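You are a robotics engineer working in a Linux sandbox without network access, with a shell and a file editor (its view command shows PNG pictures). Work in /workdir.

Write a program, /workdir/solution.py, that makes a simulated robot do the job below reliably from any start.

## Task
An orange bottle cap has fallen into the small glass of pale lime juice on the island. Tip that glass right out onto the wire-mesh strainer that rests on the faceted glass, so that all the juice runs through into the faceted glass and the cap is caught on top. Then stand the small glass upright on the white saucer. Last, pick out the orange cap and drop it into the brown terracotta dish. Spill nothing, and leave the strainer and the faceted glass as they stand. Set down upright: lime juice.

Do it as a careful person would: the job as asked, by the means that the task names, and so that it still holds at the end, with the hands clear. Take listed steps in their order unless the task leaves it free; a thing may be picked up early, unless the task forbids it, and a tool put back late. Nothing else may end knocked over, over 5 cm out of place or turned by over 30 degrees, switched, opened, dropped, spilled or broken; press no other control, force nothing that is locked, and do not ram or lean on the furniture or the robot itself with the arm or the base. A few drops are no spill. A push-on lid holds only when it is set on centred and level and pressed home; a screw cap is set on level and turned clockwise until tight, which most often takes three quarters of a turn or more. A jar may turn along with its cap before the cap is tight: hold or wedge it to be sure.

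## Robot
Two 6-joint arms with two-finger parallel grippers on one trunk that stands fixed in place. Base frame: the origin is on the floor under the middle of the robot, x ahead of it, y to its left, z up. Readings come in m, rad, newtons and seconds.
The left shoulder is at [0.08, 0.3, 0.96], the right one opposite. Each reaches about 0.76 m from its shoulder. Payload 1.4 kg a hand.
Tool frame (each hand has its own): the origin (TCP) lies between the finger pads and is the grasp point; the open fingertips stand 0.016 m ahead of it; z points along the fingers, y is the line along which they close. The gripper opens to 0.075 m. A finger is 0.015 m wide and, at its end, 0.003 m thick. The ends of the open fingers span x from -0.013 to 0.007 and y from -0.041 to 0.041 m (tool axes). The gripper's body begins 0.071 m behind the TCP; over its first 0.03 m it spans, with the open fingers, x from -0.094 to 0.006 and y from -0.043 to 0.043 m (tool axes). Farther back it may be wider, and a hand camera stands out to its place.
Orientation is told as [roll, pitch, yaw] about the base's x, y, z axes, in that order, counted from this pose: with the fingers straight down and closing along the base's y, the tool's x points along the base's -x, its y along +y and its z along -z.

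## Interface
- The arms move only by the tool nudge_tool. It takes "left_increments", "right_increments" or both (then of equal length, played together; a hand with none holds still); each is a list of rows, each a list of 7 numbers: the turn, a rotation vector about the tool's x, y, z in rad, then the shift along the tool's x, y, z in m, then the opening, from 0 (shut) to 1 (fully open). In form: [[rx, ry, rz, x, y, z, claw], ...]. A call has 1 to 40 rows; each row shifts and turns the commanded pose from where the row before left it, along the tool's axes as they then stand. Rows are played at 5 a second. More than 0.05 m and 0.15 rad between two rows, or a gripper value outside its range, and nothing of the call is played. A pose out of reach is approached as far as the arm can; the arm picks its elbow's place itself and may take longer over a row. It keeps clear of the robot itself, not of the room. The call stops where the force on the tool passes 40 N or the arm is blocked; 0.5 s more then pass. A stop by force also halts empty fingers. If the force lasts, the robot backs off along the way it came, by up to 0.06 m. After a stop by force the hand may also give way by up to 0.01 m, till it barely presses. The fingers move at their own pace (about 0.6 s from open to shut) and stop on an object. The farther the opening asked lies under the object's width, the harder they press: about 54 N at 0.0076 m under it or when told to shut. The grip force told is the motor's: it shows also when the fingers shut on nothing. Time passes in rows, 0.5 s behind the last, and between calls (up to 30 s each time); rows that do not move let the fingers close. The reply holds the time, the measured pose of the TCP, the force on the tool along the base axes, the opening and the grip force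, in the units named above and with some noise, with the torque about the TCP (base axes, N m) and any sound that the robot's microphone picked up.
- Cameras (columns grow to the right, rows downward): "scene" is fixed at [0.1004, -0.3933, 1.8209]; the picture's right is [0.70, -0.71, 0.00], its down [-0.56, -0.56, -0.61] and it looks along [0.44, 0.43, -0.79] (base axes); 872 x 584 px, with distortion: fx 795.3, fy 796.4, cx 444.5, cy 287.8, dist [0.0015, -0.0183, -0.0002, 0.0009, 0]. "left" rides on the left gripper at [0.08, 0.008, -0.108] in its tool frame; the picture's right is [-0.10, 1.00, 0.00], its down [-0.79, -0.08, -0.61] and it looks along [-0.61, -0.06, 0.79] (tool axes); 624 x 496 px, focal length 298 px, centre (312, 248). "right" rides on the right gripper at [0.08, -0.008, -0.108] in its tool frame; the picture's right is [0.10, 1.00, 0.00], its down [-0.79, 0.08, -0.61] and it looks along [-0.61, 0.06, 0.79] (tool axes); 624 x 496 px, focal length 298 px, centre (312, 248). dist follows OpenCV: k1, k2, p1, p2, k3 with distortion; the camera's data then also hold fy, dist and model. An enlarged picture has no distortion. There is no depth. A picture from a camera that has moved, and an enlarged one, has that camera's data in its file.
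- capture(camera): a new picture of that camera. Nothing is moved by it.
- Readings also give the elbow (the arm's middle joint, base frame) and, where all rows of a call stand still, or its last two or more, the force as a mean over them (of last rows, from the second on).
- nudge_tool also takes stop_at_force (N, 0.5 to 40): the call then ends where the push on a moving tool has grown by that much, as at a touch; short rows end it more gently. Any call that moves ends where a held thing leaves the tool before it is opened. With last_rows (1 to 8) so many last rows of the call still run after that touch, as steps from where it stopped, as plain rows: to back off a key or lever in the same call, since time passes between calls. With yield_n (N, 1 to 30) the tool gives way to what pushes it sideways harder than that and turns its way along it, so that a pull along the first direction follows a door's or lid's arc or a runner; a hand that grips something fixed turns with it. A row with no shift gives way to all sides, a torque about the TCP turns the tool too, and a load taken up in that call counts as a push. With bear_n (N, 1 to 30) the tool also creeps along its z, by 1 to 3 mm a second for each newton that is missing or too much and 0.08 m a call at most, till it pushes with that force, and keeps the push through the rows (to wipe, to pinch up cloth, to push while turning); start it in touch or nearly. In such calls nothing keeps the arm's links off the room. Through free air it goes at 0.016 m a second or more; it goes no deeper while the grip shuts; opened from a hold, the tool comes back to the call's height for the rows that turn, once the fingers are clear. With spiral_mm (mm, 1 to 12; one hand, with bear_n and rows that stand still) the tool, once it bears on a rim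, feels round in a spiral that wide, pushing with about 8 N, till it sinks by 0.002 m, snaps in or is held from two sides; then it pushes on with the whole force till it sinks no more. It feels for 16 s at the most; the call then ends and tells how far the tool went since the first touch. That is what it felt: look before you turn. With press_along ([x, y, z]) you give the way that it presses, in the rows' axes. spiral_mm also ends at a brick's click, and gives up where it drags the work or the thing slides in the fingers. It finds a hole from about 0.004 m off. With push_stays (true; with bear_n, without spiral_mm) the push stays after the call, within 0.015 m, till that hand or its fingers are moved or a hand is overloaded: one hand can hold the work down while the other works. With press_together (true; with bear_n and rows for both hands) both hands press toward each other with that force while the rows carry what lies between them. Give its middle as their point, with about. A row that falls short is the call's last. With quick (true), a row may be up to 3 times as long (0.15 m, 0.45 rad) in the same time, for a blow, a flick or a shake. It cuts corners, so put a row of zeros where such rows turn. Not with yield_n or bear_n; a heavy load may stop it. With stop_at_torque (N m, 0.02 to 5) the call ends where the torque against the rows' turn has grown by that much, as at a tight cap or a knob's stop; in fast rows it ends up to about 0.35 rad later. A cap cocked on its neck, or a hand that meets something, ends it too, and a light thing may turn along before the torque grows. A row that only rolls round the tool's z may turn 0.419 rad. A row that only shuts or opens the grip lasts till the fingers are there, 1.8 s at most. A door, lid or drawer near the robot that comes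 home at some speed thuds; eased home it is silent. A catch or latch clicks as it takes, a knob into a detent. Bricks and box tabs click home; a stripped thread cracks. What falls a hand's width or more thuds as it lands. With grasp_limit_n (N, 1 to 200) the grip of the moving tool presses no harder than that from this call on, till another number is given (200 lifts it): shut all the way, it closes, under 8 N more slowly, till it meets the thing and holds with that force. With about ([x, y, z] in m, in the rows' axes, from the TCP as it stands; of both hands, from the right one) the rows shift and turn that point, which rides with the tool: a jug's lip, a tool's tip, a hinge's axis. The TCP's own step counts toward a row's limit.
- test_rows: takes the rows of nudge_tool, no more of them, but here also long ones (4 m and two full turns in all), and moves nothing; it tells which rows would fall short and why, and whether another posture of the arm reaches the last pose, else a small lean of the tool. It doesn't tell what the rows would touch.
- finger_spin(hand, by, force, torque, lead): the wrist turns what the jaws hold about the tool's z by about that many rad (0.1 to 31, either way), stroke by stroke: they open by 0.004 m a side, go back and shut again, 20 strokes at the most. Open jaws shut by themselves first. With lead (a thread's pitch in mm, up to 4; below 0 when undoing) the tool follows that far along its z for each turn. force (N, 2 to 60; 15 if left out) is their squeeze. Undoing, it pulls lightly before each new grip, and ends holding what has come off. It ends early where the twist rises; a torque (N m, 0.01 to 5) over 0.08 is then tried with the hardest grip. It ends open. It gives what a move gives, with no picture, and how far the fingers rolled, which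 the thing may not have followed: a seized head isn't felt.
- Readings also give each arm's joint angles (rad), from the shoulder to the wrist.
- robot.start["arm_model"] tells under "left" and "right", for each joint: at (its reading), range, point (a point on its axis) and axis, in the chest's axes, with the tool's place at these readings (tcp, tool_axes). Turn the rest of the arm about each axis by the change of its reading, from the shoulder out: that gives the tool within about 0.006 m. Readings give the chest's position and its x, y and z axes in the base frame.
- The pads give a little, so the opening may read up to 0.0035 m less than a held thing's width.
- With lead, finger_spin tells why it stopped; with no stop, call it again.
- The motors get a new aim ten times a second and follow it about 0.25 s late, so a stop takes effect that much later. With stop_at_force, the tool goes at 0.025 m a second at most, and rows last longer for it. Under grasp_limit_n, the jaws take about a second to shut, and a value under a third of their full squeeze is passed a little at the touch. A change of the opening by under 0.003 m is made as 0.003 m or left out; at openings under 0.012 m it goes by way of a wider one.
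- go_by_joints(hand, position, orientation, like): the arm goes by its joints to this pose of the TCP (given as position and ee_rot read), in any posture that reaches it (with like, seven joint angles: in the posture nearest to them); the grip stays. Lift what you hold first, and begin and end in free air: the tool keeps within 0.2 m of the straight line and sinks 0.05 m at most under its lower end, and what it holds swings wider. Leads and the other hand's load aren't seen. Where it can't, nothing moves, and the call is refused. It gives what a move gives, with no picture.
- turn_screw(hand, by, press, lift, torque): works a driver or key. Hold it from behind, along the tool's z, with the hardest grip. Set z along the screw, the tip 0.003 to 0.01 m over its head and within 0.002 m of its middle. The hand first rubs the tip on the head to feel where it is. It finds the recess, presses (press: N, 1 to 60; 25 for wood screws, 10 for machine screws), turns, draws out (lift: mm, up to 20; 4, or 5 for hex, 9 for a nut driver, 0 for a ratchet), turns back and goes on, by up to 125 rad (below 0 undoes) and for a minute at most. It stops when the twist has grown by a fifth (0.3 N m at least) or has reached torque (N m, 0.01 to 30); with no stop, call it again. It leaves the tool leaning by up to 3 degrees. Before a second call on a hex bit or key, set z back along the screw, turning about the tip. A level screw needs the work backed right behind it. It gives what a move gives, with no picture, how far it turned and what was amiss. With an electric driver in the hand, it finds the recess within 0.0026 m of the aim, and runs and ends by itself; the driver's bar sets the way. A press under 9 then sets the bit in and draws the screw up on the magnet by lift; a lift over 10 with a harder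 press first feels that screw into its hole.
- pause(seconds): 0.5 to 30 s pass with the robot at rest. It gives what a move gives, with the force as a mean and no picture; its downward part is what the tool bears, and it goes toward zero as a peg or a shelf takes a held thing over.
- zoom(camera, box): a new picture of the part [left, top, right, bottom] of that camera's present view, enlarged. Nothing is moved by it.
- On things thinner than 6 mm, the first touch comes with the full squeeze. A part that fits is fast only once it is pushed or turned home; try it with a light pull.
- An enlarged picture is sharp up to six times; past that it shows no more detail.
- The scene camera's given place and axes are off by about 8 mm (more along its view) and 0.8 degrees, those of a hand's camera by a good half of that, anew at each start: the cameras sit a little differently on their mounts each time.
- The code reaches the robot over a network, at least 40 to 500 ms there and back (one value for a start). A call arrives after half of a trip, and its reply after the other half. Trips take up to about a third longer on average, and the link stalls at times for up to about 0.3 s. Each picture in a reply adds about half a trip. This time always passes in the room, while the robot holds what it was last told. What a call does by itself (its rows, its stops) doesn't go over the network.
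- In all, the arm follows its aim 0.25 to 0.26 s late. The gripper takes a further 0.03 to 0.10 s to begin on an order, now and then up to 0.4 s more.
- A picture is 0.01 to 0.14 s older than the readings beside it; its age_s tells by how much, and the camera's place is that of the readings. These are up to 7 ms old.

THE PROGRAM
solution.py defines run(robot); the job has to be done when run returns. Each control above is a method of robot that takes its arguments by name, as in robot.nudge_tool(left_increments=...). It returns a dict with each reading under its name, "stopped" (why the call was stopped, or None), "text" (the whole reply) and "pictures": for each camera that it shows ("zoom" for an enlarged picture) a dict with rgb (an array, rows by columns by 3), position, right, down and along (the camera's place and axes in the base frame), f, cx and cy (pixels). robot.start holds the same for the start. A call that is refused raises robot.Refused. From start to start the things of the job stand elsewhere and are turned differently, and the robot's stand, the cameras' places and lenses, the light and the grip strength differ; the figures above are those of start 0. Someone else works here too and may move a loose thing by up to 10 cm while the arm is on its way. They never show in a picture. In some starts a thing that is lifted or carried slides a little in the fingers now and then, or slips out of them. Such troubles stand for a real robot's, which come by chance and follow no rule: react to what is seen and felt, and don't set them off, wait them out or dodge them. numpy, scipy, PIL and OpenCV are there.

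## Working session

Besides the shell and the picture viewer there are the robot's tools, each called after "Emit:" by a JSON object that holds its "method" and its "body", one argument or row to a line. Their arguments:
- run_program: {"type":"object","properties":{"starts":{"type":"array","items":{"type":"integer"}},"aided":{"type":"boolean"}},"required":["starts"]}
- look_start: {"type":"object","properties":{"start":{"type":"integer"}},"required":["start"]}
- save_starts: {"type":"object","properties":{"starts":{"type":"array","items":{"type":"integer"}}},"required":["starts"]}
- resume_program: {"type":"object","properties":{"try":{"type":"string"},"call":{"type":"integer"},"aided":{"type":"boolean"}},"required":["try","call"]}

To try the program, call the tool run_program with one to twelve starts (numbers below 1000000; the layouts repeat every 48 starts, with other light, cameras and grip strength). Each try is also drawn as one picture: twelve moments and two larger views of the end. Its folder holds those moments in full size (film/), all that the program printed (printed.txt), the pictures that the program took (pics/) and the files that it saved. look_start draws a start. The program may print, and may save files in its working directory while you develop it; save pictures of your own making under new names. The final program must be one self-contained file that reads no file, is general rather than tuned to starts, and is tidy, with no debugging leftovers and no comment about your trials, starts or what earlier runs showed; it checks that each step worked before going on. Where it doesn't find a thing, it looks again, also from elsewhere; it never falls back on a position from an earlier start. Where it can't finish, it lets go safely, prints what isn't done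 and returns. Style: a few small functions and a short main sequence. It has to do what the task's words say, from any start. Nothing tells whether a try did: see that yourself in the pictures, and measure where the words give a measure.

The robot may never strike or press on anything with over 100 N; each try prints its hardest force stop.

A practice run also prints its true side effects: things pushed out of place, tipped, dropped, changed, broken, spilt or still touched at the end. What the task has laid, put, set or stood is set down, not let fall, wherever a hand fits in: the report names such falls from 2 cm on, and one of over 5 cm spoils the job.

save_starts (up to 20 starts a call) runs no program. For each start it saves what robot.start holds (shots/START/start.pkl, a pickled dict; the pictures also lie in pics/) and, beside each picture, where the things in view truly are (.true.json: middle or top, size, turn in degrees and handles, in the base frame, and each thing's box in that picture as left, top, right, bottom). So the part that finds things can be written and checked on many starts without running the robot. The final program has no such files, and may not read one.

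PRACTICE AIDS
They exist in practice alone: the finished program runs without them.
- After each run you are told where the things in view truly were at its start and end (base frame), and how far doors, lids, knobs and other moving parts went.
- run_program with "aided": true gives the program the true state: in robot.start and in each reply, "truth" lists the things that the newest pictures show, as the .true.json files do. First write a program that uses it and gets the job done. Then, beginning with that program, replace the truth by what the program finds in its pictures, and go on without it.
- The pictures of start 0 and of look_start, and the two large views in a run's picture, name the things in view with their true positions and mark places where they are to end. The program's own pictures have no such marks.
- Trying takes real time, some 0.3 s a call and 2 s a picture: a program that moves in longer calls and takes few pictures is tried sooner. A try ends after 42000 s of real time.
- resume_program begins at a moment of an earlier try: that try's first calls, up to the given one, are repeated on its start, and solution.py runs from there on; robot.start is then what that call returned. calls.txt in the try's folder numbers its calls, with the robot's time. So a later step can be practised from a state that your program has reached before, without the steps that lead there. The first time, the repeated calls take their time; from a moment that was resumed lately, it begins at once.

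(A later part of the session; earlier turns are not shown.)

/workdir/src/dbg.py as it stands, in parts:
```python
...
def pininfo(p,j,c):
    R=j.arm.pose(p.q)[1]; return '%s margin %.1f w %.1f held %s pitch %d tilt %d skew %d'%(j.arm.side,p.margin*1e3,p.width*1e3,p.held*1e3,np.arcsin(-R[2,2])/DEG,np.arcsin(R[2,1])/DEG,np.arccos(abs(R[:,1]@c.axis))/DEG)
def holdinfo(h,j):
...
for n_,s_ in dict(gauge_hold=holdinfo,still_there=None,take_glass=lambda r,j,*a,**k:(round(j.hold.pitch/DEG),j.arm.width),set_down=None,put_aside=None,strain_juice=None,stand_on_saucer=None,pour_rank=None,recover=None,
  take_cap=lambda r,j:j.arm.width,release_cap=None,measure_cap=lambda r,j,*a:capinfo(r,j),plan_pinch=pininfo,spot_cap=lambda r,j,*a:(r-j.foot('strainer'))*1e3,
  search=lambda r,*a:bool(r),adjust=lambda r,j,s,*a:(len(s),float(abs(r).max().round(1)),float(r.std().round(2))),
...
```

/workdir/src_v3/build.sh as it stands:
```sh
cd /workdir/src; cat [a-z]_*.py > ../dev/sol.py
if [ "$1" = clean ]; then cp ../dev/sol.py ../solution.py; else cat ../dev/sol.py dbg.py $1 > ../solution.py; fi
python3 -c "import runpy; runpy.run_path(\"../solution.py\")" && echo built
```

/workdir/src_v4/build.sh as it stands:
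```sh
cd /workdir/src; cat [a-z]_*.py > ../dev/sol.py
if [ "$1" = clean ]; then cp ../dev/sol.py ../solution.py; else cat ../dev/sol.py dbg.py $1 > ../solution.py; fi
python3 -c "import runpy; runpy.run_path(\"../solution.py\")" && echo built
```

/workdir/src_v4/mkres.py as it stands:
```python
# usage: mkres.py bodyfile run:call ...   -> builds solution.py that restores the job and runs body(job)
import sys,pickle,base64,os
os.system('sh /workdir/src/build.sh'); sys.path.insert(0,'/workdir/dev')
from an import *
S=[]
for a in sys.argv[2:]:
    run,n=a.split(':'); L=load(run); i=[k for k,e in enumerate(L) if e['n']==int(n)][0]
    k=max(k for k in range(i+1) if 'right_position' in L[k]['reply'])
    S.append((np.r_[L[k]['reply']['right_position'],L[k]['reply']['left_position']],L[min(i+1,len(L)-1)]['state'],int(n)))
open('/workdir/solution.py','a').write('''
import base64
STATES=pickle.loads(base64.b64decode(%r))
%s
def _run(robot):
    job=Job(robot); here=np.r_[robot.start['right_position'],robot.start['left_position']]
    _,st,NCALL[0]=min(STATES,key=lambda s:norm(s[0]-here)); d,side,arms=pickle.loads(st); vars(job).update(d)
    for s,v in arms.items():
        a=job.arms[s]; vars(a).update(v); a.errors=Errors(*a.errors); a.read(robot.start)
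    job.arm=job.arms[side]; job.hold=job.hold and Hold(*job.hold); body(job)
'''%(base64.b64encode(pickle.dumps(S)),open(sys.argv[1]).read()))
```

```bash
cd /workdir/src && cat a_geom.py b_arm.py c_view.py
```

```text
"""Strain the lime juice, stand its glass on the saucer and put the bottle cap in the dish."""
from collections import namedtuple

import cv2
import numpy as np
from scipy.optimize import least_squares
from scipy.spatial.transform import Rotation


class Trouble(Exception):
    """A step did not go as planned."""


# ------------------------------------------------------------------ geometry

X, Y, Z = np.eye(3)
DEG = np.pi / 180


def norm(v):
    return np.linalg.norm(v, axis=-1)


def unit(v):
    return v / norm(v)[..., None]


def span(reach, step):
    count = round(reach / step)
    return np.arange(-count, count + 1) * step


def grid(*values):
    return np.stack(np.meshgrid(*values, indexing="ij"), -1).reshape(-1, len(values))


def turn(axis, angle=1.0):
    vector = np.multiply.outer(angle, axis)
    return Rotation.from_rotvec(vector.reshape(-1, 3)).as_matrix().reshape(vector.shape + (3,))


def aim(pitch, yaw=0.0):
    """Tool axes with the fingers pointing `pitch` below level and closing sideways."""
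    return turn(Z, yaw) @ turn(Y, np.pi / 2 + pitch)


def bearing(v):
    return np.arctan2(v[..., 1], v[..., 0])


def placed(points, position, axes):
    return position[..., None, :] + points @ axes.swapaxes(-1, -2)


def circles(*rings, count=180):
    """Points on level circles, each given as (radius, height)."""
    around = turn(Z, np.arange(count) * 2 * np.pi / count)
    return np.concatenate([around @ [radius, 0, height] for radius, height in rings])


def optimise(worth, guess, spread):
    """The highest worth and its parameters, found by a narrowing random search."""
    random, best = np.random.default_rng(0), np.array([guess])
    for scale in np.geomspace(1, 0.015, 18):
        tries = np.vstack([best, random.normal(random.choice(best, 1200), scale * np.array(spread))])
        values = worth(tries)
        best = tries[np.argsort(-values)[:30]]
    return values.max(), best[0]


# ------------------------------------------------------------------ the arms

BASES = {"left": np.array([0.06, 0.3, 0.96]), "right": np.array([0.06, -0.3, 0.96])}
SHOULDER, UPPER, FORE, BEND, LINK, HAND, CRANK = 0.02, 0.264, 0.2522, 0.2402, 0.0738, 0.1667, 0.044
LOWEST = np.array([-1.4, -1.3, 0.5, -1.4, -1.35, -2.0])
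HIGHEST = np.array([1.4, 1.9, 2.92, 1.4, 1.35, 2.0])
FRICTION = np.array([0.0033, 0.011, 0.006, 0.0055, 0.0035, 0.004])
BACKLASH = np.array([0.002, 0, 0, 0, 0.001, 0.002])
SAG = np.array([0, 0.008, 0.004, 0.005, 0, 0])
OPEN = 0.075
# A finger from its tip to its root, in tool axes: z, the x of its sloping edge, its thickness.
FINGER = [(0.015, -0.006, 0.003), (0.007, -0.012, 0.004), (0.0, -0.018, 0.006), (-0.006, -0.024, 0.0075),
          (-0.012, -0.03, 0.009), (-0.018, -0.036, 0.011), (-0.024, -0.042, 0.013), (-0.035, -0.053, 0.018),
          (-0.05, -0.094, 0.025), (-0.068, -0.094, 0.026)]

# What the readings get wrong, and how large each part tends to be.
Errors = namedtuple("Errors", "joints stand hand_shift hand_turn scene_shift scene_turn")
USUAL_ERRORS = Errors(np.array([0.7, 1, 1, 3, 1.5, 2.5]) * DEG, np.array([0.005, 0.005, 0.001]),
                      np.full(3, 0.005), np.full(3, 0.006), np.full(3, 0.015), np.full(3, 0.012))
NO_ERRORS = Errors(*(0 * part for part in USUAL_ERRORS))


def forward(q):
    """TCP, tool axes, elbow, wrist and wrist axes for joint angles, from the arm's base."""
    q = np.moveaxis(q, -1, 0)
    plane = turn(Z, q[0])
    elbow = SHOULDER * plane[..., 0] + UPPER * (plane @ turn(Y, q[1]))[..., 2]
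    wrist = elbow + FORE * (plane @ turn(Y, q[1] + q[2] - BEND))[..., 2]
    link = plane @ turn(Y, q[1] + q[2] + q[3])
    axes = link @ turn(X, q[4]) @ turn(Z, q[5])
    return wrist + LINK * link[..., 2] + axes @ [CRANK, 0, HAND], axes, elbow, wrist, link


def inverse(position, axes):
    knuckle = position - axes @ [CRANK, 0, HAND]
    swing = bearing(knuckle)
    local = turn(Z, -swing) @ axes
    slope = np.arctan2(-local[..., 2, 2], local[..., 0, 2]) + np.pi / 2
    rest = turn(Y, -slope) @ local
    out = norm(knuckle[..., :2]) - SHOULDER - LINK * np.sin(slope)
    up = knuckle[..., 2] - LINK * np.cos(slope)
    fold = np.arccos(np.clip((out**2 + up**2 - UPPER**2 - FORE**2) / (2 * UPPER * FORE), -1, 1))
    lean = np.arctan2(out, up) - np.arctan2(FORE * np.sin(fold), UPPER + FORE * np.cos(fold))
    return np.stack([swing, lean, fold + BEND, slope - lean - fold - BEND,
                     np.arctan2(-rest[..., 1, 2], rest[..., 2, 2]),
                     np.arctan2(-rest[..., 0, 1], rest[..., 0, 0])], -1)


def tool_pose(q, base, errors):
    position, axes = forward(q)[:2]
    stand = turn(errors.stand)
    return base + position @ stand.T, stand @ axes


def hand_balls():
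    """The shut hand and its camera as balls in tool axes: x, y, z, radius, and the side it opens to."""
    fingers = [(x, side * thick, z, 0, side) for z, edge, thick in FINGER
               for x in np.linspace(edge, 0.006, int(-edge / 0.014) + 2) for side in (-1, 1)]
    palm = grid(np.linspace(-0.09, 0.002, 5), span(0.04, 0.02), [-0.076], [0.012], [0])
    wrist = grid([-CRANK], [0], [-0.11, -0.14, -0.17], [0.033], [0])
    stalk = grid(np.linspace(0, 0.065, 5), [0], [-0.12], [0.008], [0])
    return np.vstack([fingers, palm, wrist, stalk, (-0.084, 0, -0.1, 0.012, 0), (0.087, 0, -0.118, 0.02, 0)])


class Arm:
    """One arm, steered by its true joint angles: the readings plus the calibrated errors."""

    def __init__(self, robot, side):
        self.robot, self.side, self.base = robot, side, BASES[side]
        self.errors = NO_ERRORS
        self.rest = np.array([np.sign(self.base[1]), -0.35, 1.6, 1.25, 0, 0])
        self.heading = np.zeros(6)  # the way each joint was last driven, from -1 to 1
        self.slack = np.zeros(6)    # where each motor stands in its backlash, from -1 to 1
        self.lag = np.zeros(6)      # how far the joints have fallen behind their commands
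        self.opening = OPEN
        self.read(robot.start)

    def read(self, reply):
        axes = Rotation.from_euler("xyz", reply[self.side + "_ee_rot"]).as_matrix() * [-1, 1, -1]
        self.motors = inverse(reply[self.side + "_position"] - self.base, axes)
        self.width, self.squeeze = reply[self.side + "_width"], reply[self.side + "_grip_force"]

    @property
    def q(self):
        slopes = np.cumsum(self.motors) - self.motors[0]
        return self.motors + self.errors.joints + SAG * np.sin(slopes) - BACKLASH * self.slack

    def pose(self, q=None):
        return tool_pose(self.q if q is None else q, self.base, self.errors)

    def solve(self, position, axes):
        stand = turn(self.errors.stand)
        return inverse((position - self.base) @ stand, stand.T @ axes)

    def leeway(self, q):
        """How far the joints are from their limits; below zero a pose is out of reach."""
        motors = q - self.errors.joints
        return np.minimum(motors - LOWEST, HIGHEST - motors).min(-1)

    def play(self, waypoints, speed=1.0):
        """Move the joints evenly through the waypoints, driving them past their friction."""
        path = [self.q]
        for q in waypoints:
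            position, axes = forward(np.linspace(path[-1], q, 21))[:2]
            turns = Rotation.from_matrix(axes[:-1].swapaxes(1, 2) @ axes[1:]).magnitude()
            rows = 20 / speed * max(norm(np.diff(position, axis=0)).max() / 0.03, turns.max() / 0.1)
            path += list(np.linspace(path[-1], q, int(rows) + 2)[1:])
        path = np.array(path) + self.motors - self.q
        headings = [self.heading]
        for step in np.diff(path, axis=0):
            headings.append(np.clip(headings[-1] + step / 0.0015, -1, 1))
        self.heading = headings[-1]
        position, axes = forward(path + FRICTION * headings)[:2]
        turns = Rotation.from_matrix(axes[:-1].swapaxes(1, 2) @ axes[1:]).as_rotvec()
        self.send(np.c_[turns, np.einsum("nij,ni->nj", axes[:-1], np.diff(position, axis=0))])
        self.lag = self.lag + path[-1] - self.motors
        for step in np.diff([*path[:-1], self.motors], axis=0):
            self.slack = np.clip(self.slack + step / BACKLASH.max(), -1, 1)

    def send(self, rows, **options):
        rows = np.c_[rows, np.full(len(rows), self.opening / OPEN)].tolist()
        for first in range(0, len(rows), 40):
            reply = self.robot.nudge_tool(**{self.side + "_increments": rows[first:first + 40]}, **options)
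            self.read(reply)
            if reply["stopped"]:
                raise Trouble(reply["stopped"])

    def follow(self, waypoints, speed):
        """Go on from the first waypoint, making up half of the lag at each of the others."""
        for last, q in zip(waypoints, waypoints[1:]):
            self.play([q + (self.q - last) / 2], speed)

    def miss(self, q):
        return norm(self.pose(q)[0] - self.pose()[0])

    def settle(self, q, within=0.0015, tries=5):
        for _ in range(tries):
            if self.miss(q) > within:
                self.play([self.q + (q - self.q) * np.clip(self.miss(q) / 0.01, 0.55, 1)], 0.4)

    def lower(self, start, q):
        """Sink gently to a posture, and ease off again if something holds the hand up."""
        before = self.lag
        self.follow([start, q], 0.17)
        if self.miss(q) < 0.007:
            self.settle(q, tries=2)
        if self.miss(q) > 0.0025 and self.miss(self.q + self.lag - before) > 0.007:
            self.play([self.q - 0.7 * (self.lag - before)], 0.3)

    def raised(self, q, height):
        """A posture lifted from the shoulder alone, which is in reach even at full stretch."""
        return q - np.eye(6)[1] * height / norm(forward(q)[0][:2])

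    def grip(self, opening, force=200):
        self.opening = opening
        self.send(np.zeros((3, 6)), grasp_limit_n=force)


# ------------------------------------------------------------------ pictures

# Each thing: its radius and height, those of its hollow's floor, the layer of a picture in which
# it stands out, and the points whose outline is looked for, counted from the middle of its top.
Thing = namedtuple("Thing", "radius height bore floor layer shape")
THINGS = {
    "strainer": Thing(0.045, 0.089, 0.03, 0.0615, "dark", circles((0.0407, 0))),
    "saucer": Thing(0.075, 0.019, 0.04, 0.006, "white", circles((0.0749, 0))),
    "glass": Thing(0.03, 0.0715, 0.02, 0.006, "dark", circles((0.0275, 0))),
    "dish": Thing(0.047, 0.036, 0.037, 0.006, "brown", circles((0.0455, 0.0025), (0.047, 0), (0.041, -0.035))),
}
LINE_LAYERS = "dark", "light", "warm"
BEARINGS = span(np.pi, 0.5 * DEG)
FINGERTIPS = np.array([[0.006, -0.039, 0.015], [0.006, 0.039, 0.015]])
HANDLE = np.array([(x, side * (0.0046 + 0.025 * x), 0.003)
                   for x in np.linspace(0.056, 0.136, 14) for side in (-1, 1)])


class View:
    """A picture and the calibrated pose of its camera."""

    def __init__(self, arm, camera, box=None):
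        reply = arm.robot.zoom(camera=camera, box=box) if box else arm.robot.capture(camera=camera)
        self.arm, self.camera = arm, camera
        self.data = reply["pictures"]["zoom" if box else camera]
        red, green, blue = np.moveaxis(self.data["rgb"].astype(np.float32), -1, 0)
        self.size = np.array(red.shape[::-1])
        self.layers = {"dark": -green / 25, "light": green / 25, "warm": (red - blue) / 10,
                       "white": (blue - 0.85 * red) / 12, "brown": (red - 1.3 * green) / 20,
                       "beige": (2 * red - 1.5 * blue) / 50,
                       "orange": np.minimum((red - 1.3 * green) / 16, (green - 1.1 * blue) / 22)}
        self.mount = np.array(self.data["position"])
        self.mount_axes = np.column_stack([self.data[key] for key in ("right", "down", "along")])
        if camera != "scene":
            position, axes = forward(arm.motors)[:2]
            self.mount, self.mount_axes = (self.mount - arm.base - position) @ axes, axes.T @ self.mount_axes
        self.joints = arm.q - arm.errors.joints
        self.correct(arm.errors)

    def correct(self, errors):
        if self.camera == "scene":
            self.place = self.mount + errors.scene_shift
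            self.axes = turn(errors.scene_turn) @ self.mount_axes
        else:
            self.tool = position, axes = tool_pose(self.joints + errors.joints, self.arm.base, errors)
            self.place = position + axes @ (self.mount + errors.hand_shift)
            self.axes = axes @ turn(errors.hand_turn) @ self.mount_axes

    def local(self, points):
        return (points - self.place) @ self.axes

    def pixels(self, points):
        local, data = self.local(points).astype(np.float32), self.data
        x, y = np.moveaxis(local[..., :2] / np.maximum(local[..., 2:], 0.01), -1, 0)
        if "dist" in data:
            k1, k2, p1, p2, k3 = map(float, data["dist"])
            r2 = np.minimum(x * x + y * y, 2)
            k = 1 + r2 * (k1 + r2 * (k2 + r2 * k3)) + 2 * (p1 * y + p2 * x)
            x, y = x * k + p2 * r2, y * k + p1 * r2
        column, row = data["cx"] + data["f"] * x, data["cy"] + data.get("fy", data["f"]) * y
        return np.stack([column, row], -1).astype(np.float32)

    def ray(self, pixel):
        return unit(self.axes @ [pixel[0] - self.data["cx"], pixel[1] - self.data["cy"], self.data["f"]])

    def level(self, ray, height):
        """Where a ray from the camera comes down to a height."""
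        return self.place + ray * (height - self.place[2]) / min(ray[2], -0.01)

    def scale(self, point):
        return self.data["f"] / norm(point - self.place)

    def shows(self, point):
        pixel = self.pixels(point)
        return (pixel > 0).all() and (pixel < self.size).all() and unit(self.place - point)[2] > 0.2

    def zoom(self, point, radius):
        """A new, enlarged picture of the surroundings of a point."""
        share = np.clip(2 * radius * self.data["f"] / self.local(point)[2] / self.size[1], 1 / 6, 1)
        corner = np.clip(self.pixels(point) - share * self.size / 2, 0, (1 - share) * self.size)
        return View(self.arm, self.camera, [int(v) for v in (*corner, *(corner + share * self.size))])

    def contrast(self, layer, points, normals, step):
        """From 0 to 1, how clearly a thin line or an edge runs through each set of points."""
        scale = self.scale(points.reshape(-1, 3)[::7].mean(0))
        image = cv2.GaussianBlur(self.layers[layer], (0, 0), max(0.6 * step * scale, 0.0005 * scale, 0.5))
        gap = max(0.002 + step / 2, 1.5 / scale) * normals

        def at(offset):
            parts = np.array_split(self.pixels(points + offset), len(points) // 30000 + 1)
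            return np.vstack([cv2.remap(image, part, None, cv2.INTER_LINEAR, borderValue=np.nan) for part in parts])

        line = layer in LINE_LAYERS
        rise = np.fmax(at(0) - np.maximum(at(-gap), at(gap)) if line else at(-gap / 2) - at(gap / 2), 0)
        return (rise / (1 + rise)).mean(-1)

    def match(self, thing, centre, reach, depth=0.0):
        """The score and place of a thing's best outline near a centre: within `reach` at the
        same height or, given a `depth`, across the line of sight and that far along it."""
        ray = unit(centre - self.place)
        side = unit(np.cross(ray, Z))
        frame = np.array([side, np.cross(ray, side), ray])
        normals = circles((1, 0), count=48) @ frame
        outline = thing.shape[(thing.shape @ normals.T).argmax(0)]
        stretch = norm(centre - self.place) / thing.radius
        for step in (0.002, 0.0007, 0.0002):
            shifts = grid(span(reach, step), span(reach, step), span(depth, step * stretch))
            centres = centre + (shifts @ frame if depth else shifts)
            scores = self.contrast(thing.layer, centres[:, None] + outline, normals, step)
            centre, reach = centres[scores.argmax()], 1.5 * step
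            depth = min(depth, reach * stretch)
        return scores.max(), centre

    def wires(self, rim, angles):
        """How clearly the strainer's handle shows at each bearing from the rim that it rests on."""
        turns = turn(Z, angles)
        return np.max([sum(self.contrast(layer, placed(HANDLE + aside * Y, rim, turns), turns[:, None, :, 1], 0.001)
                           for layer in ("dark", "light")) for aside in span(0.004, 0.002)], 0)

    def orange_patch(self, point, reach):
        """The corners of the cap-sized orange patch nearest to a point, or None if none is in reach."""
        def offset(hull):
            place = self.level(self.ray(hull.mean(0)), point[2])
            return norm(place - point) if 0.00025 < cv2.contourArea(hull) / self.scale(place)**2 < 0.002 else np.inf

        scale = self.scale(point)
        mask = cv2.GaussianBlur(self.layers["orange"], (0, 0), max(0.0002 * scale, 0.5)) > 1
        mask = cv2.morphologyEx(mask.astype(np.uint8), cv2.MORPH_CLOSE, None, iterations=int(0.0015 * scale) + 1)
        contours = cv2.findContours(mask, cv2.RETR_LIST, cv2.CHAIN_APPROX_SIMPLE)[0]
        hulls = [cv2.convexHull(contour)[:, 0] for contour in contours if len(contour) > 8]
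        return min((hull for hull in hulls if offset(hull) < reach), key=offset, default=None)
```

```bash
cd /workdir/src && cat d_work.py e_look.py
```

```text
# ------------------------------------------------------------------ the workplace

USUAL_HEIGHT, SLAB = 0.92, 0.035
# Kinds of posture to look from: near and far, with the wrist straight, bent and rolled.
LOOKOUTS = [(0, -0.2, 1.3, 1.1, 0, -1.5), (0, -0.3, 1.6, 1.2, 0, 0), (0, 0.1, 1.4, 0.6, -0.5, 1.5),
            (0, 0.6, 0.7, 1.0, 0, 0), (0, 0.8, 0.7, 0.5, 0.6, -1.7), (0, 0.3, 1.7, -0.2, 0.5, -1.7)]
HAND_BALLS = hand_balls()
GLASS_POINTS = circles((0.028, 0.072), (0.029, 0.05), (0.03, 0.025), (0.024, 0), count=12)

# A hold on the glass: the fingers' pitch, their height over its foot, and how far its middle lies ahead.
Hold = namedtuple("Hold", "pitch height ahead", defaults=[0.004])


def beyond(out, up):
    """The distance from a solid, given the distances beyond its side and above its top."""
    return np.where((out > 0) & (up > 0), np.hypot(out, up), np.maximum(out, up))


def glass_in_hand(hold):
    """The foot and the axes of the held glass, in tool axes."""
    axes = aim(hold.pitch).swapaxes(-1, -2)
    return (hold.ahead * axes[..., 0].T - hold.height * axes[..., 2].T).T, axes


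class Job:
    """What is known about the island and the things on it, as the working arm measures them."""

    def __init__(self, robot):
        self.arm, self.other_arm = Arm(robot, "right"), Arm(robot, "left")
        self.calibrated = self.emptied = False
        self.table = USUAL_HEIGHT
        self.edge = 0.0, X  # the island's top lies where point @ edge[1] > edge[0]
        self.spots = {}     # where each thing stands, with z = 0
        self.handle = 0.0   # the bearing of the strainer's handle
        self.hold = None    # while the glass is held: the hold on it
        self.squeeze = 0.0  # how hard the fingers pressed on the glass when they took it
        self.cap = None     # while the cap is held: its middle and axis, in tool axes
        self.pickup = None  # the postures by which the held thing was taken
        self.misses = 0     # each miss makes the next pinch on the cap a little deeper

    def swap_arms(self):
        self.arm, self.other_arm = self.other_arm, self.arm

    def leave_glass(self):
        self.spots["glass"], self.hold = self.arm.pose()[0] * [1, 1, 0], None

    def foot(self, name):
        on_saucer = name == "glass" and norm(self.spots[name] - self.spots.get("saucer", np.inf)) < 0.04
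        return self.spots[name] + (self.table + on_saucer * THINGS["saucer"].floor) * Z

    def top(self, name):
        return self.foot(name) + THINGS[name].height * Z

    def floor(self, name):
        """The middle of a thing's hollow floor. The strainer's lies a little toward its handle."""
        return self.foot(name) + turn(Z, self.handle) @ [0.0015 * (name == "strainer"), 0, THINGS[name].floor]

    def distance(self, points, ignore=()):
        """From each point to the island or the nearest thing on it."""
        gaps = [beyond(self.edge[0] - points @ self.edge[1], points[..., 2] - self.table)]
        for name in self.spots.keys() - set(ignore):
            thing, offset = THINGS[name], points - self.floor(name)
            out, up = norm(offset[..., :2]), offset[..., 2] + thing.floor - thing.height - 0.004
            gaps += [beyond(np.maximum(out - thing.radius, thing.bore - out), up),
                     beyond(out - thing.radius, offset[..., 2])]
        if "strainer" in self.spots:
            along, offset = turn(Z, self.handle)[:, 0], points - self.top("strainer")
            gaps.append(norm(offset - np.clip(offset @ along, 0.05, 0.136)[..., None] * along) - 0.009)
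        return np.min(gaps, 0)

    def room(self, q, hold=None, cap=None, ignore=(), width=OPEN):
        """The least distance of the hand, the wrist and what is held from their surroundings."""
        balls = HAND_BALLS
        if hold:
            balls = np.vstack([balls, np.pad(placed(GLASS_POINTS, *glass_in_hand(hold)), [(0, 0), (0, 2)])])
        if cap:
            balls = np.vstack([balls, [*cap.middle, 0.019, 0]])
        points = balls[:, :3] + np.multiply.outer(width / 2, np.outer(balls[:, 4], Y))
        hand = self.distance(placed(points, *self.arm.pose(q)), ignore) - balls[:, 3]
        wrist, link = forward(q)[3:]
        motors = placed(grid([0, -0.035, -0.07], [0], [0, LINK]), self.arm.base + wrist, link)
        return np.minimum(hand.min(-1), self.distance(motors).min(-1) - 0.04)


def free_places(job, toward):
    """Places for the load along the island's edge, where the hand fits at any pitch, the best first."""
    (offset, inward), here = job.edge, job.arm.pose(job.pickup[-1])[0]
    along = np.cross(Z, inward)
    places = (offset + 0.085) * inward + np.outer(here @ along + span(0.3, 0.02), along) + job.table * Z
    places = places[job.distance(places + 0.08 * Z) > 0.07]
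    return places[np.argsort(norm(places - toward) + 0.5 * norm(places - here))]


def detours(arm, q):
    """Postures raised, drawn back, stepped aside and pitched from a given one."""
    position, axes = arm.pose(q)
    plane = turn(Z, q[0])
    changes = grid([0, -0.04, -0.12], [0, -0.06, 0.06], [0, 0.012, 0.04, 0.08, 0.14], [0, -0.3, 0.3])
    found = arm.solve(position + changes[:, :3] @ plane.T, turn(plane[:, 1], changes[:, 3]) @ axes)
    return np.vstack([q, found[arm.leeway(found) > 0]])


def travel(job, goal):
    """Move to a posture along a short, clear way. A load goes slowly: up, level across, and down."""
    arm, start = job.arm, job.arm.q
    load = dict(hold=job.hold, cap=job.cap, width=arm.width)
    margin, speed, levelness = (0.014, 0.35, 4) if job.hold or job.cap else (0.025, 1, 0)
    ends = [(q, job.room(q, **load)) for q in (start, goal)]

    def length(a, b):
        return norm((a - b) * [0.5, 0.4, 0.3, 0.2, 0.15, 0.08])

    def tilt(q):
        return np.arccos(np.minimum(arm.pose(q)[1][..., 2, :] @ glass_in_hand(job.hold)[1][:, 2], 1))

    def clear(a, b):
        path = np.linspace(a, b, 20)
        need = np.min([np.minimum(room - 0.002 + 0.1 * length(path, q), margin) for q, room in ends], 0)
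        good = job.room(path, **load) > need
        if job.hold:
            good &= tilt(path) < max(tilt(start), tilt(goal), 20 * DEG) + 8 * DEG
        return good.all(0)

    outs, ins = detours(arm, start), detours(arm, goal)
    outs, ins = outs[clear(start, outs)], ins[clear(goal, ins)]
    outs, ins = np.repeat(outs, len(ins), 0), np.tile(ins, (len(outs), 1))
    cost = levelness * abs(forward(outs)[0] - forward(ins)[0])[:, 2]
    for a, b in ((start, outs), (outs, ins), (ins, goal)):
        cost += length(a, b) + norm(forward(a)[0] - forward(b)[0])
    for batch in np.array_split(np.argsort(cost), len(cost) // 60 + 1):
        for best in batch[clear(outs[batch], ins[batch])]:
            arm.play([outs[best], ins[best]], speed)
            return arm.settle(goal, 0.003, 3)
    raise Trouble("there is no clear way for the arm")


def viewpoint(job, points, like, freedom=0.12):
    """A posture of the given kind from which the hand's camera looks down on the points."""
    arm, points = job.arm, np.array(points)[:, None]
    q = np.random.default_rng(0).normal(like, [0.6, freedom, freedom, 0.25, 0.25, 0.25], (6000, 6))
    q[:, [4, 5]] *= -np.sign(arm.base[1])
    position, axes = arm.pose(q)
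    lens = position + axes @ [0.08, 0, -0.108]
    sight = points - lens
    right, down, along = np.einsum("knj,nji->ikn", sight, axes @ turn(Y, -37.6 * DEG) @ turn(Z, 90 * DEG))
    framed = (abs(right) + 0.06 < 0.95 * along) & (0.06 - down < 0.8 * along) & (down + 0.03 < -0.1 * along)
    steep = np.interp(-unit(sight)[..., 2], [0.2, 0.65, 0.9], [0, 0.45, 0.6])
    worth = (framed * steep / np.maximum(norm(sight), 0.3)).sum(0)
    safe = ((np.minimum(position, lens)[:, 2] > job.table + 0.16) & (lens[:, 0] > 0.22) & (arm.leeway(q) > 0.03)
            & ((norm((position - points)[..., :2]).min(0) < 0.15) | (norm((position - arm.base)[:, :2]) < 0.5)))
    for posture in q[safe][np.argsort(-worth[safe])]:
        if job.room(posture) > 0.04:
            return posture
    if freedom > 0.5:
        raise Trouble("there is no safe place to look from")
    return viewpoint(job, points[:, 0], like, 2 * freedom)


def withdraw(job):
    """Take the arm out of the scene camera's way."""
    goal = job.pickup[-1] if job.hold else job.arm.rest
    if job.arm.miss(goal) > 0.01:
        travel(job, goal)


# ------------------------------------------------------------------ finding things

def lookalike(job, view, name, place):
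    """Whether an outline belongs to another thing. The saucer has a ring as wide as the glass's rim."""
    def taken(other):
        if (name, other) == ("glass", "saucer"):
            return norm(view.level(place - view.place, job.floor(other)[2]) - job.floor(other)) < 0.008
        return (name, other) != ("saucer", "glass") and norm(place - job.top(other)) < 0.05

    return any(taken(other) for other in job.spots if other != name)


def search(job, view, name):
    """Look for a thing in a view and note its spot. Gives a sighting: close-up, name, place in it."""
    thing = THINGS[name]
    middles, reach = ([job.top(name)], 0.2) if name in job.spots else (list(BASES.values()), 0.8)
    tiles = [tile for tile in grid(span(0.25, 0.1) + 0.58, span(0.6, 0.1) - 0.05, [job.table + thing.height])
             if norm(tile - middles).min() < reach and view.local(tile)[2] > 0.1]
    found = sorted((view.match(thing, view.match(thing, tile, 0.052)[1], 0.004, 0.04) for tile in tiles),
                   key=lambda match: -match[0])
    for score, place in found[:3]:
        if score > 0.2 and view.shows(place) and not lookalike(job, view, name, place):
            close = view.zoom(place, 0.15 if name == "strainer" else 0.1)
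            score, place = close.match(thing, place, 0.006, 0.04)
            if score > 0.36 and (name != "strainer" or close.wires(place, BEARINGS).max() > 0.17):
                job.spots[name] = close.level(place - close.place, job.table + thing.height) * [1, 1, 0]
                job.spots[name] = close.level(place - close.place, job.top(name)[2]) * [1, 1, 0]
                return close, name, close.local(place)
    return None


def look_around(job, likely):
    """One view after another: the scene camera's, then the free hand's from several sides."""
    withdraw(job)
    yield View(job.arm, "scene")
    if job.hold:
        travel(job, job.arm.raised(job.pickup[-1], 0.06) + np.eye(6)[0] * 0.3 * job.arm.rest[0])
        yield View(job.arm, "scene")
    else:
        for count, point in enumerate([*likely, *likely, *grid([0.48, 0.66], [-0.35, -0.1, 0.15], [job.table])]):
            travel(job, viewpoint(job, [point], LOOKOUTS[count % 3]))
            yield View(job.arm, job.arm.side)


def locate(job, name):
    for view in look_around(job, [job.top(name)] if name in job.spots else []):
        if sighting := search(job, view, name):
            return sighting
    raise Trouble(f"the {name} is nowhere to be seen")


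def still_there(job, name):
    for camera in ("scene", job.arm.side):
        view = View(job.arm, camera)
        if view.shows(job.top(name)):
            if view.zoom(job.top(name), 0.1).match(THINGS[name], job.top(name), 0.002, 0.004)[0] > 0.25:
                return True
    return False


def survey(job):
    """Find again whatever no longer shows where it stood."""
    withdraw(job)
    view = View(job.arm, "scene")
    for name in list(job.spots):
        if view.match(THINGS[name], job.top(name), 0.002, 0.004)[0] < 0.3:
            locate(job, name)


def approach(job, name, plan):
    """Go to the start of the postures planned at a thing, and plan anew if it has been moved."""
    for _ in range(3):
        way, before = plan(), job.spots[name]
        if way is None:
            raise Trouble(f"the {name} is out of reach")
        travel(job, way[0])
        if still_there(job, name):
            return way
        locate(job, name)
        if norm(job.spots[name] - before) < 0.004:
            travel(job, way[0])
            return way
    raise Trouble(f"the {name} does not stay put")


def fingertip_rays(views):
    """Towards the open fingertips, in camera axes: they alone are dark in every picture."""
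    view = views[0]
    brightest = np.max([each.data["rgb"][..., 1] for each in views], 0)
    rays = []
    for column, row in view.pixels(placed(FINGERTIPS, *view.tool)).astype(int) - [50, 40]:
        window = brightest[row:row + 80, column:column + 100]
        patches = cv2.connectedComponents(cv2.threshold(window, 0, 1, cv2.THRESH_BINARY_INV | cv2.THRESH_OTSU)[1])[1]
        rows, columns = np.nonzero(patches == np.bincount(patches[patches > 0]).argmax())
        rays.append(view.ray((column + columns[rows <= rows.min() + 1].mean(), row + rows.min())) @ view.axes)
    return np.array(rays)


def adjust(job, sightings, hand_view, tips=None):
    """Fit the errors, the island's height and the things' places to (view, name, seen) sightings."""
    names, views = list(job.spots), {hand_view, *(view for view, _, _ in sightings)}
    usual = np.concatenate(USUAL_ERRORS)

    def misfit(x):
        *errors, rest = np.split(x, np.cumsum([len(part) for part in USUAL_ERRORS]))
        job.arm.errors, job.table = Errors(*errors), rest[0]
        job.spots = {name: np.r_[xy, 0] for name, xy in zip(names, rest[1:].reshape(-1, 2))}
        for view in views:
            view.correct(job.arm.errors)
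        parts = []
        for view, name, seen in sightings:
            expected = view.local(job.top(name))
            parts += [(unit(expected) * norm(seen) - seen) / 0.0005, [(norm(expected) / norm(seen) - 1) / 0.01]]
        if tips is not None:
            parts += list((unit(hand_view.local(placed(FINGERTIPS, *hand_view.tool))) - tips) / 0.002)
        gaps = np.concatenate(parts)
        softened = np.sign(gaps) * np.sqrt(4 * np.log1p(gaps**2 / 4))
        return np.r_[softened, x[:len(usual)] / usual, (job.table - USUAL_HEIGHT) / 0.015]

    guess = np.concatenate([*job.arm.errors, [job.table], *(job.spots[name][:2] for name in names)])
    return misfit(least_squares(misfit, guess, x_scale=0.01, ftol=1e-4).x)


def find_edge(job, views):
    """The island's near edge. From in front of the island, its outline is the slab's lower side."""
    offset, angle = grid(np.arange(0.1, 0.65, 0.003), span(50 * DEG, 0.7 * DEG)).T
    axes = turn(Z, angle)
    nearest = np.min([axes[..., 0] @ spot for spot in job.spots.values()], 0) - offset
    offset, axes = (part[(nearest > 0.02) & (nearest < 0.22)] for part in (offset, axes))
    line = placed(grid([0], span(0.45, 0.02), [job.table]), offset[:, None] * axes[..., 0], axes)
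    scores = sum(view.contrast("beige", line - SLAB * Z * (axes[..., 0] @ view.place < offset)[:, None, None],
                               -axes[:, None, :, 0], 0.005) for view in views)
    job.edge = offset[scores.argmax()], axes[scores.argmax(), :, 0]


def sight(job, view, name, reach):
    """A list with the sighting of a thing near its expected place, or an empty one."""
    view.correct(job.arm.errors)
    if view.shows(job.top(name)):
        score, place = view.match(THINGS[name], job.top(name), reach, reach + 0.005)
        if score > 0.38:
            return [(view, name, view.local(place))]
    return []


def calibrate(job):
    """Find the things, and measure the arm's and the cameras' errors against them."""
    job.spots, job.calibrated, job.table, job.arm.errors = {}, False, USUAL_HEIGHT, NO_ERRORS
    fixed = [locate(job, name) for name in THINGS]
    scene, views, sightings = View(job.arm, "scene"), [], []
    for like in LOOKOUTS:
        travel(job, viewpoint(job, [job.top(name) for name in ("strainer", *THINGS)], like))
        views.append(View(job.arm, job.arm.side))
        for names, reach in (("strainer", "saucer", "dish"), 0.05 if len(sightings) < 6 else 0.02), (["glass"], 0.02):
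            sightings += [each for name in names for each in sight(job, views[-1], name, reach)]
            adjust(job, fixed + sightings, views[0])
    tips = fingertip_rays(views)
    adjust(job, fixed + sightings, views[0], tips)
    sightings = [each for view in views for name in THINGS for each in sight(job, view, name, 0.006)]
    misfit = adjust(job, fixed + sightings, views[0], tips)
    if len(sightings) < 8 or np.percentile(abs(misfit), 80) > 2.2:
        raise Trouble("the cameras do not agree on where things stand")
    scene.correct(job.arm.errors)
    find_edge(job, [scene, *views])
    job.handle = BEARINGS[np.argmax(sum(view.wires(job.top("strainer"), BEARINGS) for view in (fixed[0][0], *views)))]
    job.calibrated = True


def choose_arm(job, worth, bonus):
    """Change over to the other arm if its worth for what comes next is higher by over the bonus."""
    job.swap_arms()
    other = worth()
    job.swap_arms()
    if other > worth() + bonus:
        withdraw(job)
        job.swap_arms()
        calibrate(job)
```

```bash
cd /workdir/src && cat f_glass.py; cat ../dev/rep.py
```

```text
# ------------------------------------------------------------------ the glass

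HOLDS = [Hold(pitch * DEG, height) for pitch, height in
         [(10, 0.033), (15, 0.033), (5, 0.033), (20, 0.033), (40, 0.033), (35, 0.036), (45, 0.036),
          (31, 0.045), (28, 0.052), (25, 0.058), (23, 0.062), (20, 0.063), (42, 0.059)]]
# With the hand tipped up, the last hold sets the glass down foot first, and so reaches the farthest.
FOOT_FIRST = Hold(20 * DEG, 0.063, 0.027)
# Ways to pour, best first: the last tilt in degrees, the lip's height over the ring, and how far
# it stays short of the ring's middle.
POURS = [(130, 0.01, 0), (120, 0.01, 0), (120, 0.01, 0.005), (120, 0.016, 0.005), (114, 0.016, 0.005),
         (120, 0.023, 0.006), (114, 0.023, 0.008), (114, 0.032, 0.008)]
RING_HEIGHT = 0.0315  # over the floor of the strainer
GLASS_WIDTH, GLASS_FORCE = 0.058, 25
GLASS_RIM = circles((0.027, 0.0725), count=48)


def way_in(job, foot, hold):
    """Postures from a stand-off to a hold on a glass at `foot`, and last the lifted one."""
    arm = job.arm
    steep, high = max(hold.pitch, min(hold.pitch + 25 * DEG, 35 * DEG) * (hold.height < 0.04)), max(hold.height, 0.048)
    back, up, pitch = np.transpose([(0.065, high + 0.04, steep), (0.03, high + 0.015, steep), (0, high, steep),
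                                    (0, (high + hold.height) / 2, (steep + hold.pitch) / 2),
                                    (0, hold.height, hold.pitch), (0.004, hold.height + 0.02, hold.pitch)])
    aside = span(50 * DEG, 5 * DEG)
    yaw = bearing(foot - arm.base) + aside
    q = arm.solve(placed(np.c_[-back - hold.ahead, 0 * up, up], foot, turn(Z, yaw)), aim(pitch, yaw[:, None]))
    room = job.room(q, ignore=["glass"]).min(1)
    good = (arm.leeway(q).min(1) > 0) & (room > 0.008)
    return q[np.argmax(good + np.minimum(room, 0.02) - 0.01 * abs(aside))] if good.any() else None


def holds_in_reach(job):
    return [hold for hold in HOLDS if way_in(job, job.foot("glass"), hold) is not None]


def take_glass(job, hold):
    """The fingers aim only just under the glass's width, so they cannot flick it over if it slips."""
    arm = job.arm
    way = approach(job, "glass", lambda: way_in(job, job.foot("glass"), hold))
    arm.follow(way[:-1], 0.5)
    arm.settle(way[-2])
    arm.grip(0, GLASS_FORCE)
    if abs(arm.width - GLASS_WIDTH) > 0.006:
        raise Trouble("the fingers missed the glass")
    arm.grip(arm.width - 0.003, GLASS_FORCE)
    job.hold, job.pickup, job.squeeze = hold, way, arm.squeeze
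    del job.spots["glass"]
    arm.play([way[-1]], 0.2)
    arm.settle(way[-1], 0.003, 2)


def lift_glass(job):
    """Raise the glass a little further, and make sure that it comes along."""
    arm = job.arm
    arm.settle(arm.raised(arm.q, 0.018), 0.003, 3)
    if arm.squeeze < job.squeeze - 10:
        arm.settle(arm.raised(arm.q, job.table + 0.064 - arm.pose()[0][2]), 0.004, 2)
        job.leave_glass()
        raise Trouble("the fingers slid up the glass")


def gauge_hold(job):
    """The present hold on the glass, from where its rim shows in the hand's camera."""
    def rim(x):
        foot, axes = glass_in_hand(Hold(*x.T[:3]))
        return placed(placed(GLASS_RIM, foot + x[..., 3:] * Y, axes), *job.arm.pose())

    expected = np.array([*job.hold, 0])
    view = View(job.arm, job.arm.side).zoom(rim(expected).mean(0), 0.045)
    best, reach = expected + [[0, 0.011, 0.002, 0]], [0.33, 0.017, 0.012, 0]
    for step in (0.001, 0.0004):
        steps = step * np.array([35, 1, 1, 1])
        tries = np.concatenate(best[:, None] + grid(*map(span, reach, steps)))
        points = rim(tries)
        normals = unit(np.cross(np.gradient(points, axis=1), points - view.place))
        scores = sum(view.contrast(layer, points, normals, step) for layer in LINE_LAYERS)
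        best, reach = tries[np.argsort(norm((tries - expected) * [0.1, 2, 2, 0]) - scores)[:20]], steps
    return Hold(*best[0, :3])


def set_down(job, way):
    """Lower the held glass along the way in, let go, and draw the hand back."""
    arm = job.arm
    arm.lower(way[-1], arm.raised(way[-2], -0.002))
    job.leave_glass()
    arm.grip(OPEN)
    arm.play(way[-3::-1], 0.5)
    locate(job, "glass")


def way_to_edge(job, toward):
    """The way in to a free place for the held glass, where it can also be taken in the lowest hold."""
    for foot in free_places(job, toward):
        ways = [way_in(job, foot, hold) for hold in (job.hold, HOLDS[0])]
        if all(way is not None for way in ways):
            return ways[0]
    return job.pickup


def put_aside(job):
    way = way_to_edge(job, job.arm.pose(job.pickup[-1])[0])
    travel(job, way[-1])
    set_down(job, way)


def fetch_glass(job, suits):
    """Get the glass into a hold that suits what comes next, setting it aside to change holds."""
    for _ in range(4):
        if job.hold and suits(job.hold):
            return
        if job.hold:
            put_aside(job)
        holds = holds_in_reach(job)
        if not holds or not any(map(suits, HOLDS)):
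            break
        take_glass(job, next(filter(suits, holds), holds[0]))
    raise Trouble("the glass cannot be taken in a suitable hold")


def plan_pour(job, hold, pours):
    """Postures that tip the glass about its lip, held low over the strainer, and last a raised one."""
    arm, ring = job.arm, job.floor("strainer") + RING_HEIGHT * Z
    toward, lip_side = grid(span(np.pi, 6 * DEG), span(120 * DEG, 6 * DEG)).T[..., None]
    lip_to_tcp = [-hold.ahead, 0, hold.height] - turn(Z, lip_side) @ GLASS_RIM[0]
    for most, lift, nearer in pours:
        tilts = np.r_[20, 40, 55, 68, 80, 92, np.linspace(100, most, 4), most]
        heights = lift + np.interp(tilts, [20, 40, 55, 75, 90, 110], [0.08, 0.05, 0.03, 0.012, 0.003, 0])
        heights[-1] += 0.025
        backs = np.interp(tilts, [55, 100], [0.01, 0.017 + 0.15 * lift])
        lips = placed(np.c_[-backs, 0 * backs, heights], ring - nearer * unit(ring - arm.base), turn(Z, toward[:, 0]))
        glass = turn(Z, toward) @ turn(Y, tilts * DEG) @ turn(Z, -lip_side)
        q = arm.solve(lips + (glass @ lip_to_tcp[..., None])[..., 0], glass @ aim(hold.pitch))
        q = q[arm.leeway(q).min(1) > 0]
        if len(q):
            hand, load = (job.room(q, held, ignore=["glass"], width=GLASS_WIDTH).min(1) for held in (None, hold))
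            good = (hand > 0.009) & (load > 0.005)
            if good.any():
                ease = 0.03 * np.minimum(arm.leeway(q).min(1), 0.3) - 0.003 * norm(q[:, 0] - arm.q)
                return q[np.argmax(good + np.minimum(hand, 0.03) + ease)]
    return None


def pour_rank(job):
    """The place in POURS of the best pour that the arm can do."""
    if job.hold or holds_in_reach(job):
        for rank, pour in enumerate(POURS):
            if any(plan_pour(job, hold, [pour]) is not None for hold in HOLDS[:3]):
                return rank
    return len(POURS) + 2


def poise(job, pours):
    """Tilt the glass over the strainer, short of pouring, and plan anew if it has slid on the way."""
    def mouth(hold):
        return placed(THINGS["glass"].height * Z, *glass_in_hand(hold))

    for _ in range(4):
        pour = approach(job, "strainer", lambda: plan_pour(job, job.hold, pours))
        job.arm.follow(pour[:2], 0.35)
        hold = gauge_hold(job)
        if norm(mouth(hold) - mouth(job.hold)) < 0.005:
            return pour
        job.hold = hold
        job.arm.play(pour[:1], 0.35)
    raise Trouble("the glass keeps sliding in the fingers")


def tip_out(job):
    if not job.hold:
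        choose_arm(job, lambda: -pour_rank(job), 2)
    arm, rank = job.arm, max(pour_rank(job), 1)
    fetch_glass(job, lambda hold: plan_pour(job, hold, POURS[:rank + 1]) is not None)
    travel(job, way_to_edge(job, job.foot("strainer"))[-1])
    lift_glass(job)
    pour = poise(job, POURS[:rank + 3])
    arm.follow(pour[1:6], 0.2)
    arm.follow(pour[5:-1], 0.15)
    arm.robot.pause(seconds=3)
    job.emptied = True
    arm.play(pour[-1:], 0.2)
    arm.play(pour[1::-1], 0.6)


def strain_juice(job):
    if not job.emptied:
        tip_out(job)
    withdraw(job)
    arm = job.arm
    if cap_near(View(arm, "scene"), job.floor("strainer") + CAP_RADIUS * Z) is None:
        if (View(arm, arm.side).zoom(arm.pose()[0], 0.035).layers["orange"] > 1).mean() > 0.02:
            job.emptied = False
            raise Trouble("the cap is still in the glass")
        print("The cap is not to be seen on the strainer.")


def way_to_saucer(job, hold):
    """The way down to the saucer's middle or, at full stretch, to a little short of it."""
    floor = job.floor("saucer")
    hold, shorts = (FOOT_FIRST, np.linspace(0, 0.028, 8)) if hold == HOLDS[-1] else (hold, [0, 0.005])
    ways = (way_in(job, floor - short * unit(floor - job.arm.base), hold) for short in shorts)
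    return next((way[::-1] for way in ways if way is not None), None)


def stand_on_saucer(job):
    def suits(hold):
        return way_to_saucer(job, hold) is not None

    def worth():
        able = bool(holds_in_reach(job)) and any(map(suits, HOLDS))
        return able - max(norm(job.floor("saucer") - job.arm.base), 0.7)

    if job.hold and not suits(job.hold):
        put_aside(job)
    if not job.hold:
        choose_arm(job, worth, 0.025)
    fetch_glass(job, suits)
    lift_glass(job)
    set_down(job, approach(job, "saucer", lambda: way_to_saucer(job, job.hold))[::-1])
    locate(job, "saucer")
    if norm(job.spots["glass"] - job.spots["saucer"]) > 0.03:
        raise Trouble("the glass does not stand in the middle of the saucer")


import sys,glob,re
skip=('adjust','spot_cap','set_down','pour_rank','put_aside','strain_juice None','stand_on_saucer None','release_cap None','recover None')+tuple(sys.argv[2:])
for r in sorted(glob.glob('/workdir/runs/'+sys.argv[1]+'*')):
    print('==',r[14:])
    for l in open(r+'/dbg.txt'):
        if 'TROUBLE' not in l and (any(k in l for k in skip) or l.strip().endswith('True')): continue
        print(re.sub(r"'\[.*\]', ",'',re.sub(r' \d+s\]',']',l.rstrip()))[:380 if 'CRASH' in l else 150])
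```

```bash
cd /workdir/src && sed -i 's/p.held\*1e3/p.held.middle*1e3/' dbg.py && sed -i "s/take_cap=lambda/hand_over=None,take_cap=lambda/" dbg.py && sed -i "s/job.arm=job.arms\[side\]; job.hold=job.hold and Hold(\*job.hold)/job.arm=job.arms[side]; job.other_arm=job.arms['left' if side=='right' else 'right']; job.cap=job.cap and Cap(*job.cap); job.hold=job.hold and Hold(*job.hold)/" mkres.py && sh build.sh
```

```text
built
```

Emit:
{"method": "run_program", "body": {
  "starts": [105,140,57,9],
  "aided": true
}}

```text
start 105: the program ran to its end; ended at 371 s after 200 calls; force stops 0; side effects: none; picture: runs/036_start105/film.png
truly, at the start (base frame, m): lime juice glass middle [0.532, -0.257, 0.959], turned -90.0 degrees; faceted glass middle [0.564, -0.164, 0.968], turned -82.0 degrees; salt saucer top [0.702, -0.33, 0.929], turned 92.0 degrees; bottle cap middle [0.532, -0.257, 0.941], turned -90.0 degrees; terracotta dish middle [0.633, 0.253, 0.943], turned 30.0 degrees; tea strainer middle [0.603, -0.134, 1.014], turned -143.0 degrees; saucer middle [0.702, -0.33, 0.933], turned 92.0 degrees; right middle island unit door middle [0.5, -0.201, 0.515], turned to 0.0 degrees (shut 0.0, open 108.0)
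truly, at the end (base frame, m): lime juice glass middle [0.701, -0.33, 0.965], turned -106.0 degrees; faceted glass middle [0.564, -0.164, 0.968], turned -82.0 degrees; salt saucer top [0.702, -0.33, 0.929], turned 92.0 degrees; bottle cap middle [0.614, 0.25, 0.945], turned -170.0 degrees; terracotta dish middle [0.633, 0.253, 0.943], turned 30.0 degrees
truly, parts that move: right middle island unit door turns from 0 (shut) to 108 (open) degrees: 0 at the start, 0 to 0 on the way, 0 at the end; top left island unit drawer slides from 0 (shut) to 475 (open) mm: 0 at the start, 0 to 0 on the way, 0 at the end; second left island unit drawer slides from 0 (shut) to 475 (open) mm: 0 at the start, 0 to 0 on the way, 0 at the end

start 140: the program ran to its end; ended at 474 s after 267 calls; force stops 0; side effects: none; picture: runs/036_start140/film.png
truly, at the start (base frame, m): lime juice glass middle [0.501, -0.258, 0.946], turned -128.0 degrees; faceted glass middle [0.65, -0.08, 0.955], turned -164.0 degrees; salt saucer top [0.555, -0.459, 0.916], turned -100.0 degrees; terracotta dish middle [0.811, 0.132, 0.93], turned 40.0 degrees; saucer middle [0.555, -0.459, 0.92], turned -100.0 degrees; lime half middle [0.502, -0.783, 0.941], turned -48.0 degrees; lime half middle [0.549, -0.748, 0.941], turned -128.0 degrees
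truly, at the end (base frame, m): lime juice glass middle [0.555, -0.459, 0.952], turned -141.0 degrees; faceted glass middle [0.65, -0.08, 0.955], turned -164.0 degrees; salt saucer top [0.555, -0.459, 0.916], turned -100.0 degrees; bottle cap middle [0.813, 0.114, 0.928], turned 108.0 degrees; terracotta dish middle [0.811, 0.132, 0.93], turned 40.0 degrees; sponge middle [0.344, -0.847, 0.926]; saucer middle [0.555, -0.459, 0.92], turned -100.0 degrees; right island unit drawer middle [0.398, -0.661, 0.773], slid to 0.0 (shut 0.0, open 0.475); lime half middle [0.502, -0.783, 0.941], turned -48.0 degrees
truly, parts that move: right middle island unit door turns from 0 (shut) to 108 (open) degrees: 0 at the start, 0 to 0 on the way, 0 at the end; right island unit drawer slides from 0 (shut) to 475 (open) mm: 0 at the start, 0 to 0 on the way, 0 at the end

start 57: the program ran to its end; ended at 420 s after 241 calls; force stops 0; side effects: none; picture: runs/036_start57/film.png
truly, at the start (base frame, m): lime juice glass middle [0.532, -0.257, 0.947], turned -90.0 degrees; faceted glass middle [0.564, -0.164, 0.956], turned -82.0 degrees; salt saucer top [0.702, -0.33, 0.917], turned 92.0 degrees; bottle cap middle [0.531, -0.257, 0.929], turned -90.0 degrees; terracotta dish middle [0.633, 0.253, 0.931], turned 30.0 degrees; tea strainer middle [0.603, -0.134, 1.002], turned -143.0 degrees; saucer middle [0.702, -0.33, 0.921], turned 92.0 degrees; right middle island unit door middle [0.5, -0.201, 0.503], turned to 0.0 degrees (shut 0.0, open 108.0)
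truly, at the end (base frame, m): lime juice glass middle [0.703, -0.33, 0.953], turned -107.0 degrees; faceted glass middle [0.564, -0.164, 0.956], turned -82.0 degrees; salt saucer top [0.702, -0.33, 0.917], turned 92.0 degrees; bottle cap middle [0.63, 0.254, 0.929], turned 28.0 degrees; terracotta dish middle [0.633, 0.253, 0.931], turned 30.0 degrees
truly, parts that move: right middle island unit door turns from 0 (shut) to 108 (open) degrees: 0 at the start, 0 to 0 on the way, 0 at the end; left middle island unit door turns from 0 (shut) to 108 (open) degrees: 0 at the start, 0 to 0 on the way, 0 at the end

start 9: the program ran to its end; ended at 434 s after 223 calls; force stops 0; side effects: none; picture: runs/036_start9/film.png
truly, at the start (base frame, m): lime juice glass middle [0.532, -0.257, 0.957], turned -90.0 degrees; faceted glass middle [0.564, -0.164, 0.966], turned -82.0 degrees; salt saucer top [0.702, -0.33, 0.927], turned 92.0 degrees; bottle cap middle [0.532, -0.257, 0.938], turned -90.0 degrees; terracotta dish middle [0.633, 0.253, 0.94], turned 30.0 degrees; tea strainer middle [0.603, -0.134, 1.012], turned -143.0 degrees; saucer middle [0.702, -0.33, 0.931], turned 92.0 degrees; right middle island unit door middle [0.5, -0.201, 0.513], turned to 0.0 degrees (shut 0.0, open 108.0)
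truly, at the end (base frame, m): lime juice glass middle [0.709, -0.331, 0.963], turned -112.0 degrees; faceted glass middle [0.564, -0.164, 0.966], turned -82.0 degrees; salt saucer top [0.702, -0.33, 0.927], turned 92.0 degrees; bottle cap middle [0.65, 0.243, 0.943], turned -25.0 degrees; terracotta dish middle [0.633, 0.253, 0.94], turned 30.0 degrees
truly, parts that move: right middle island unit door turns from 0 (shut) to 108 (open) degrees: 0 at the start, 0 to 0 on the way, 0 at the end
```

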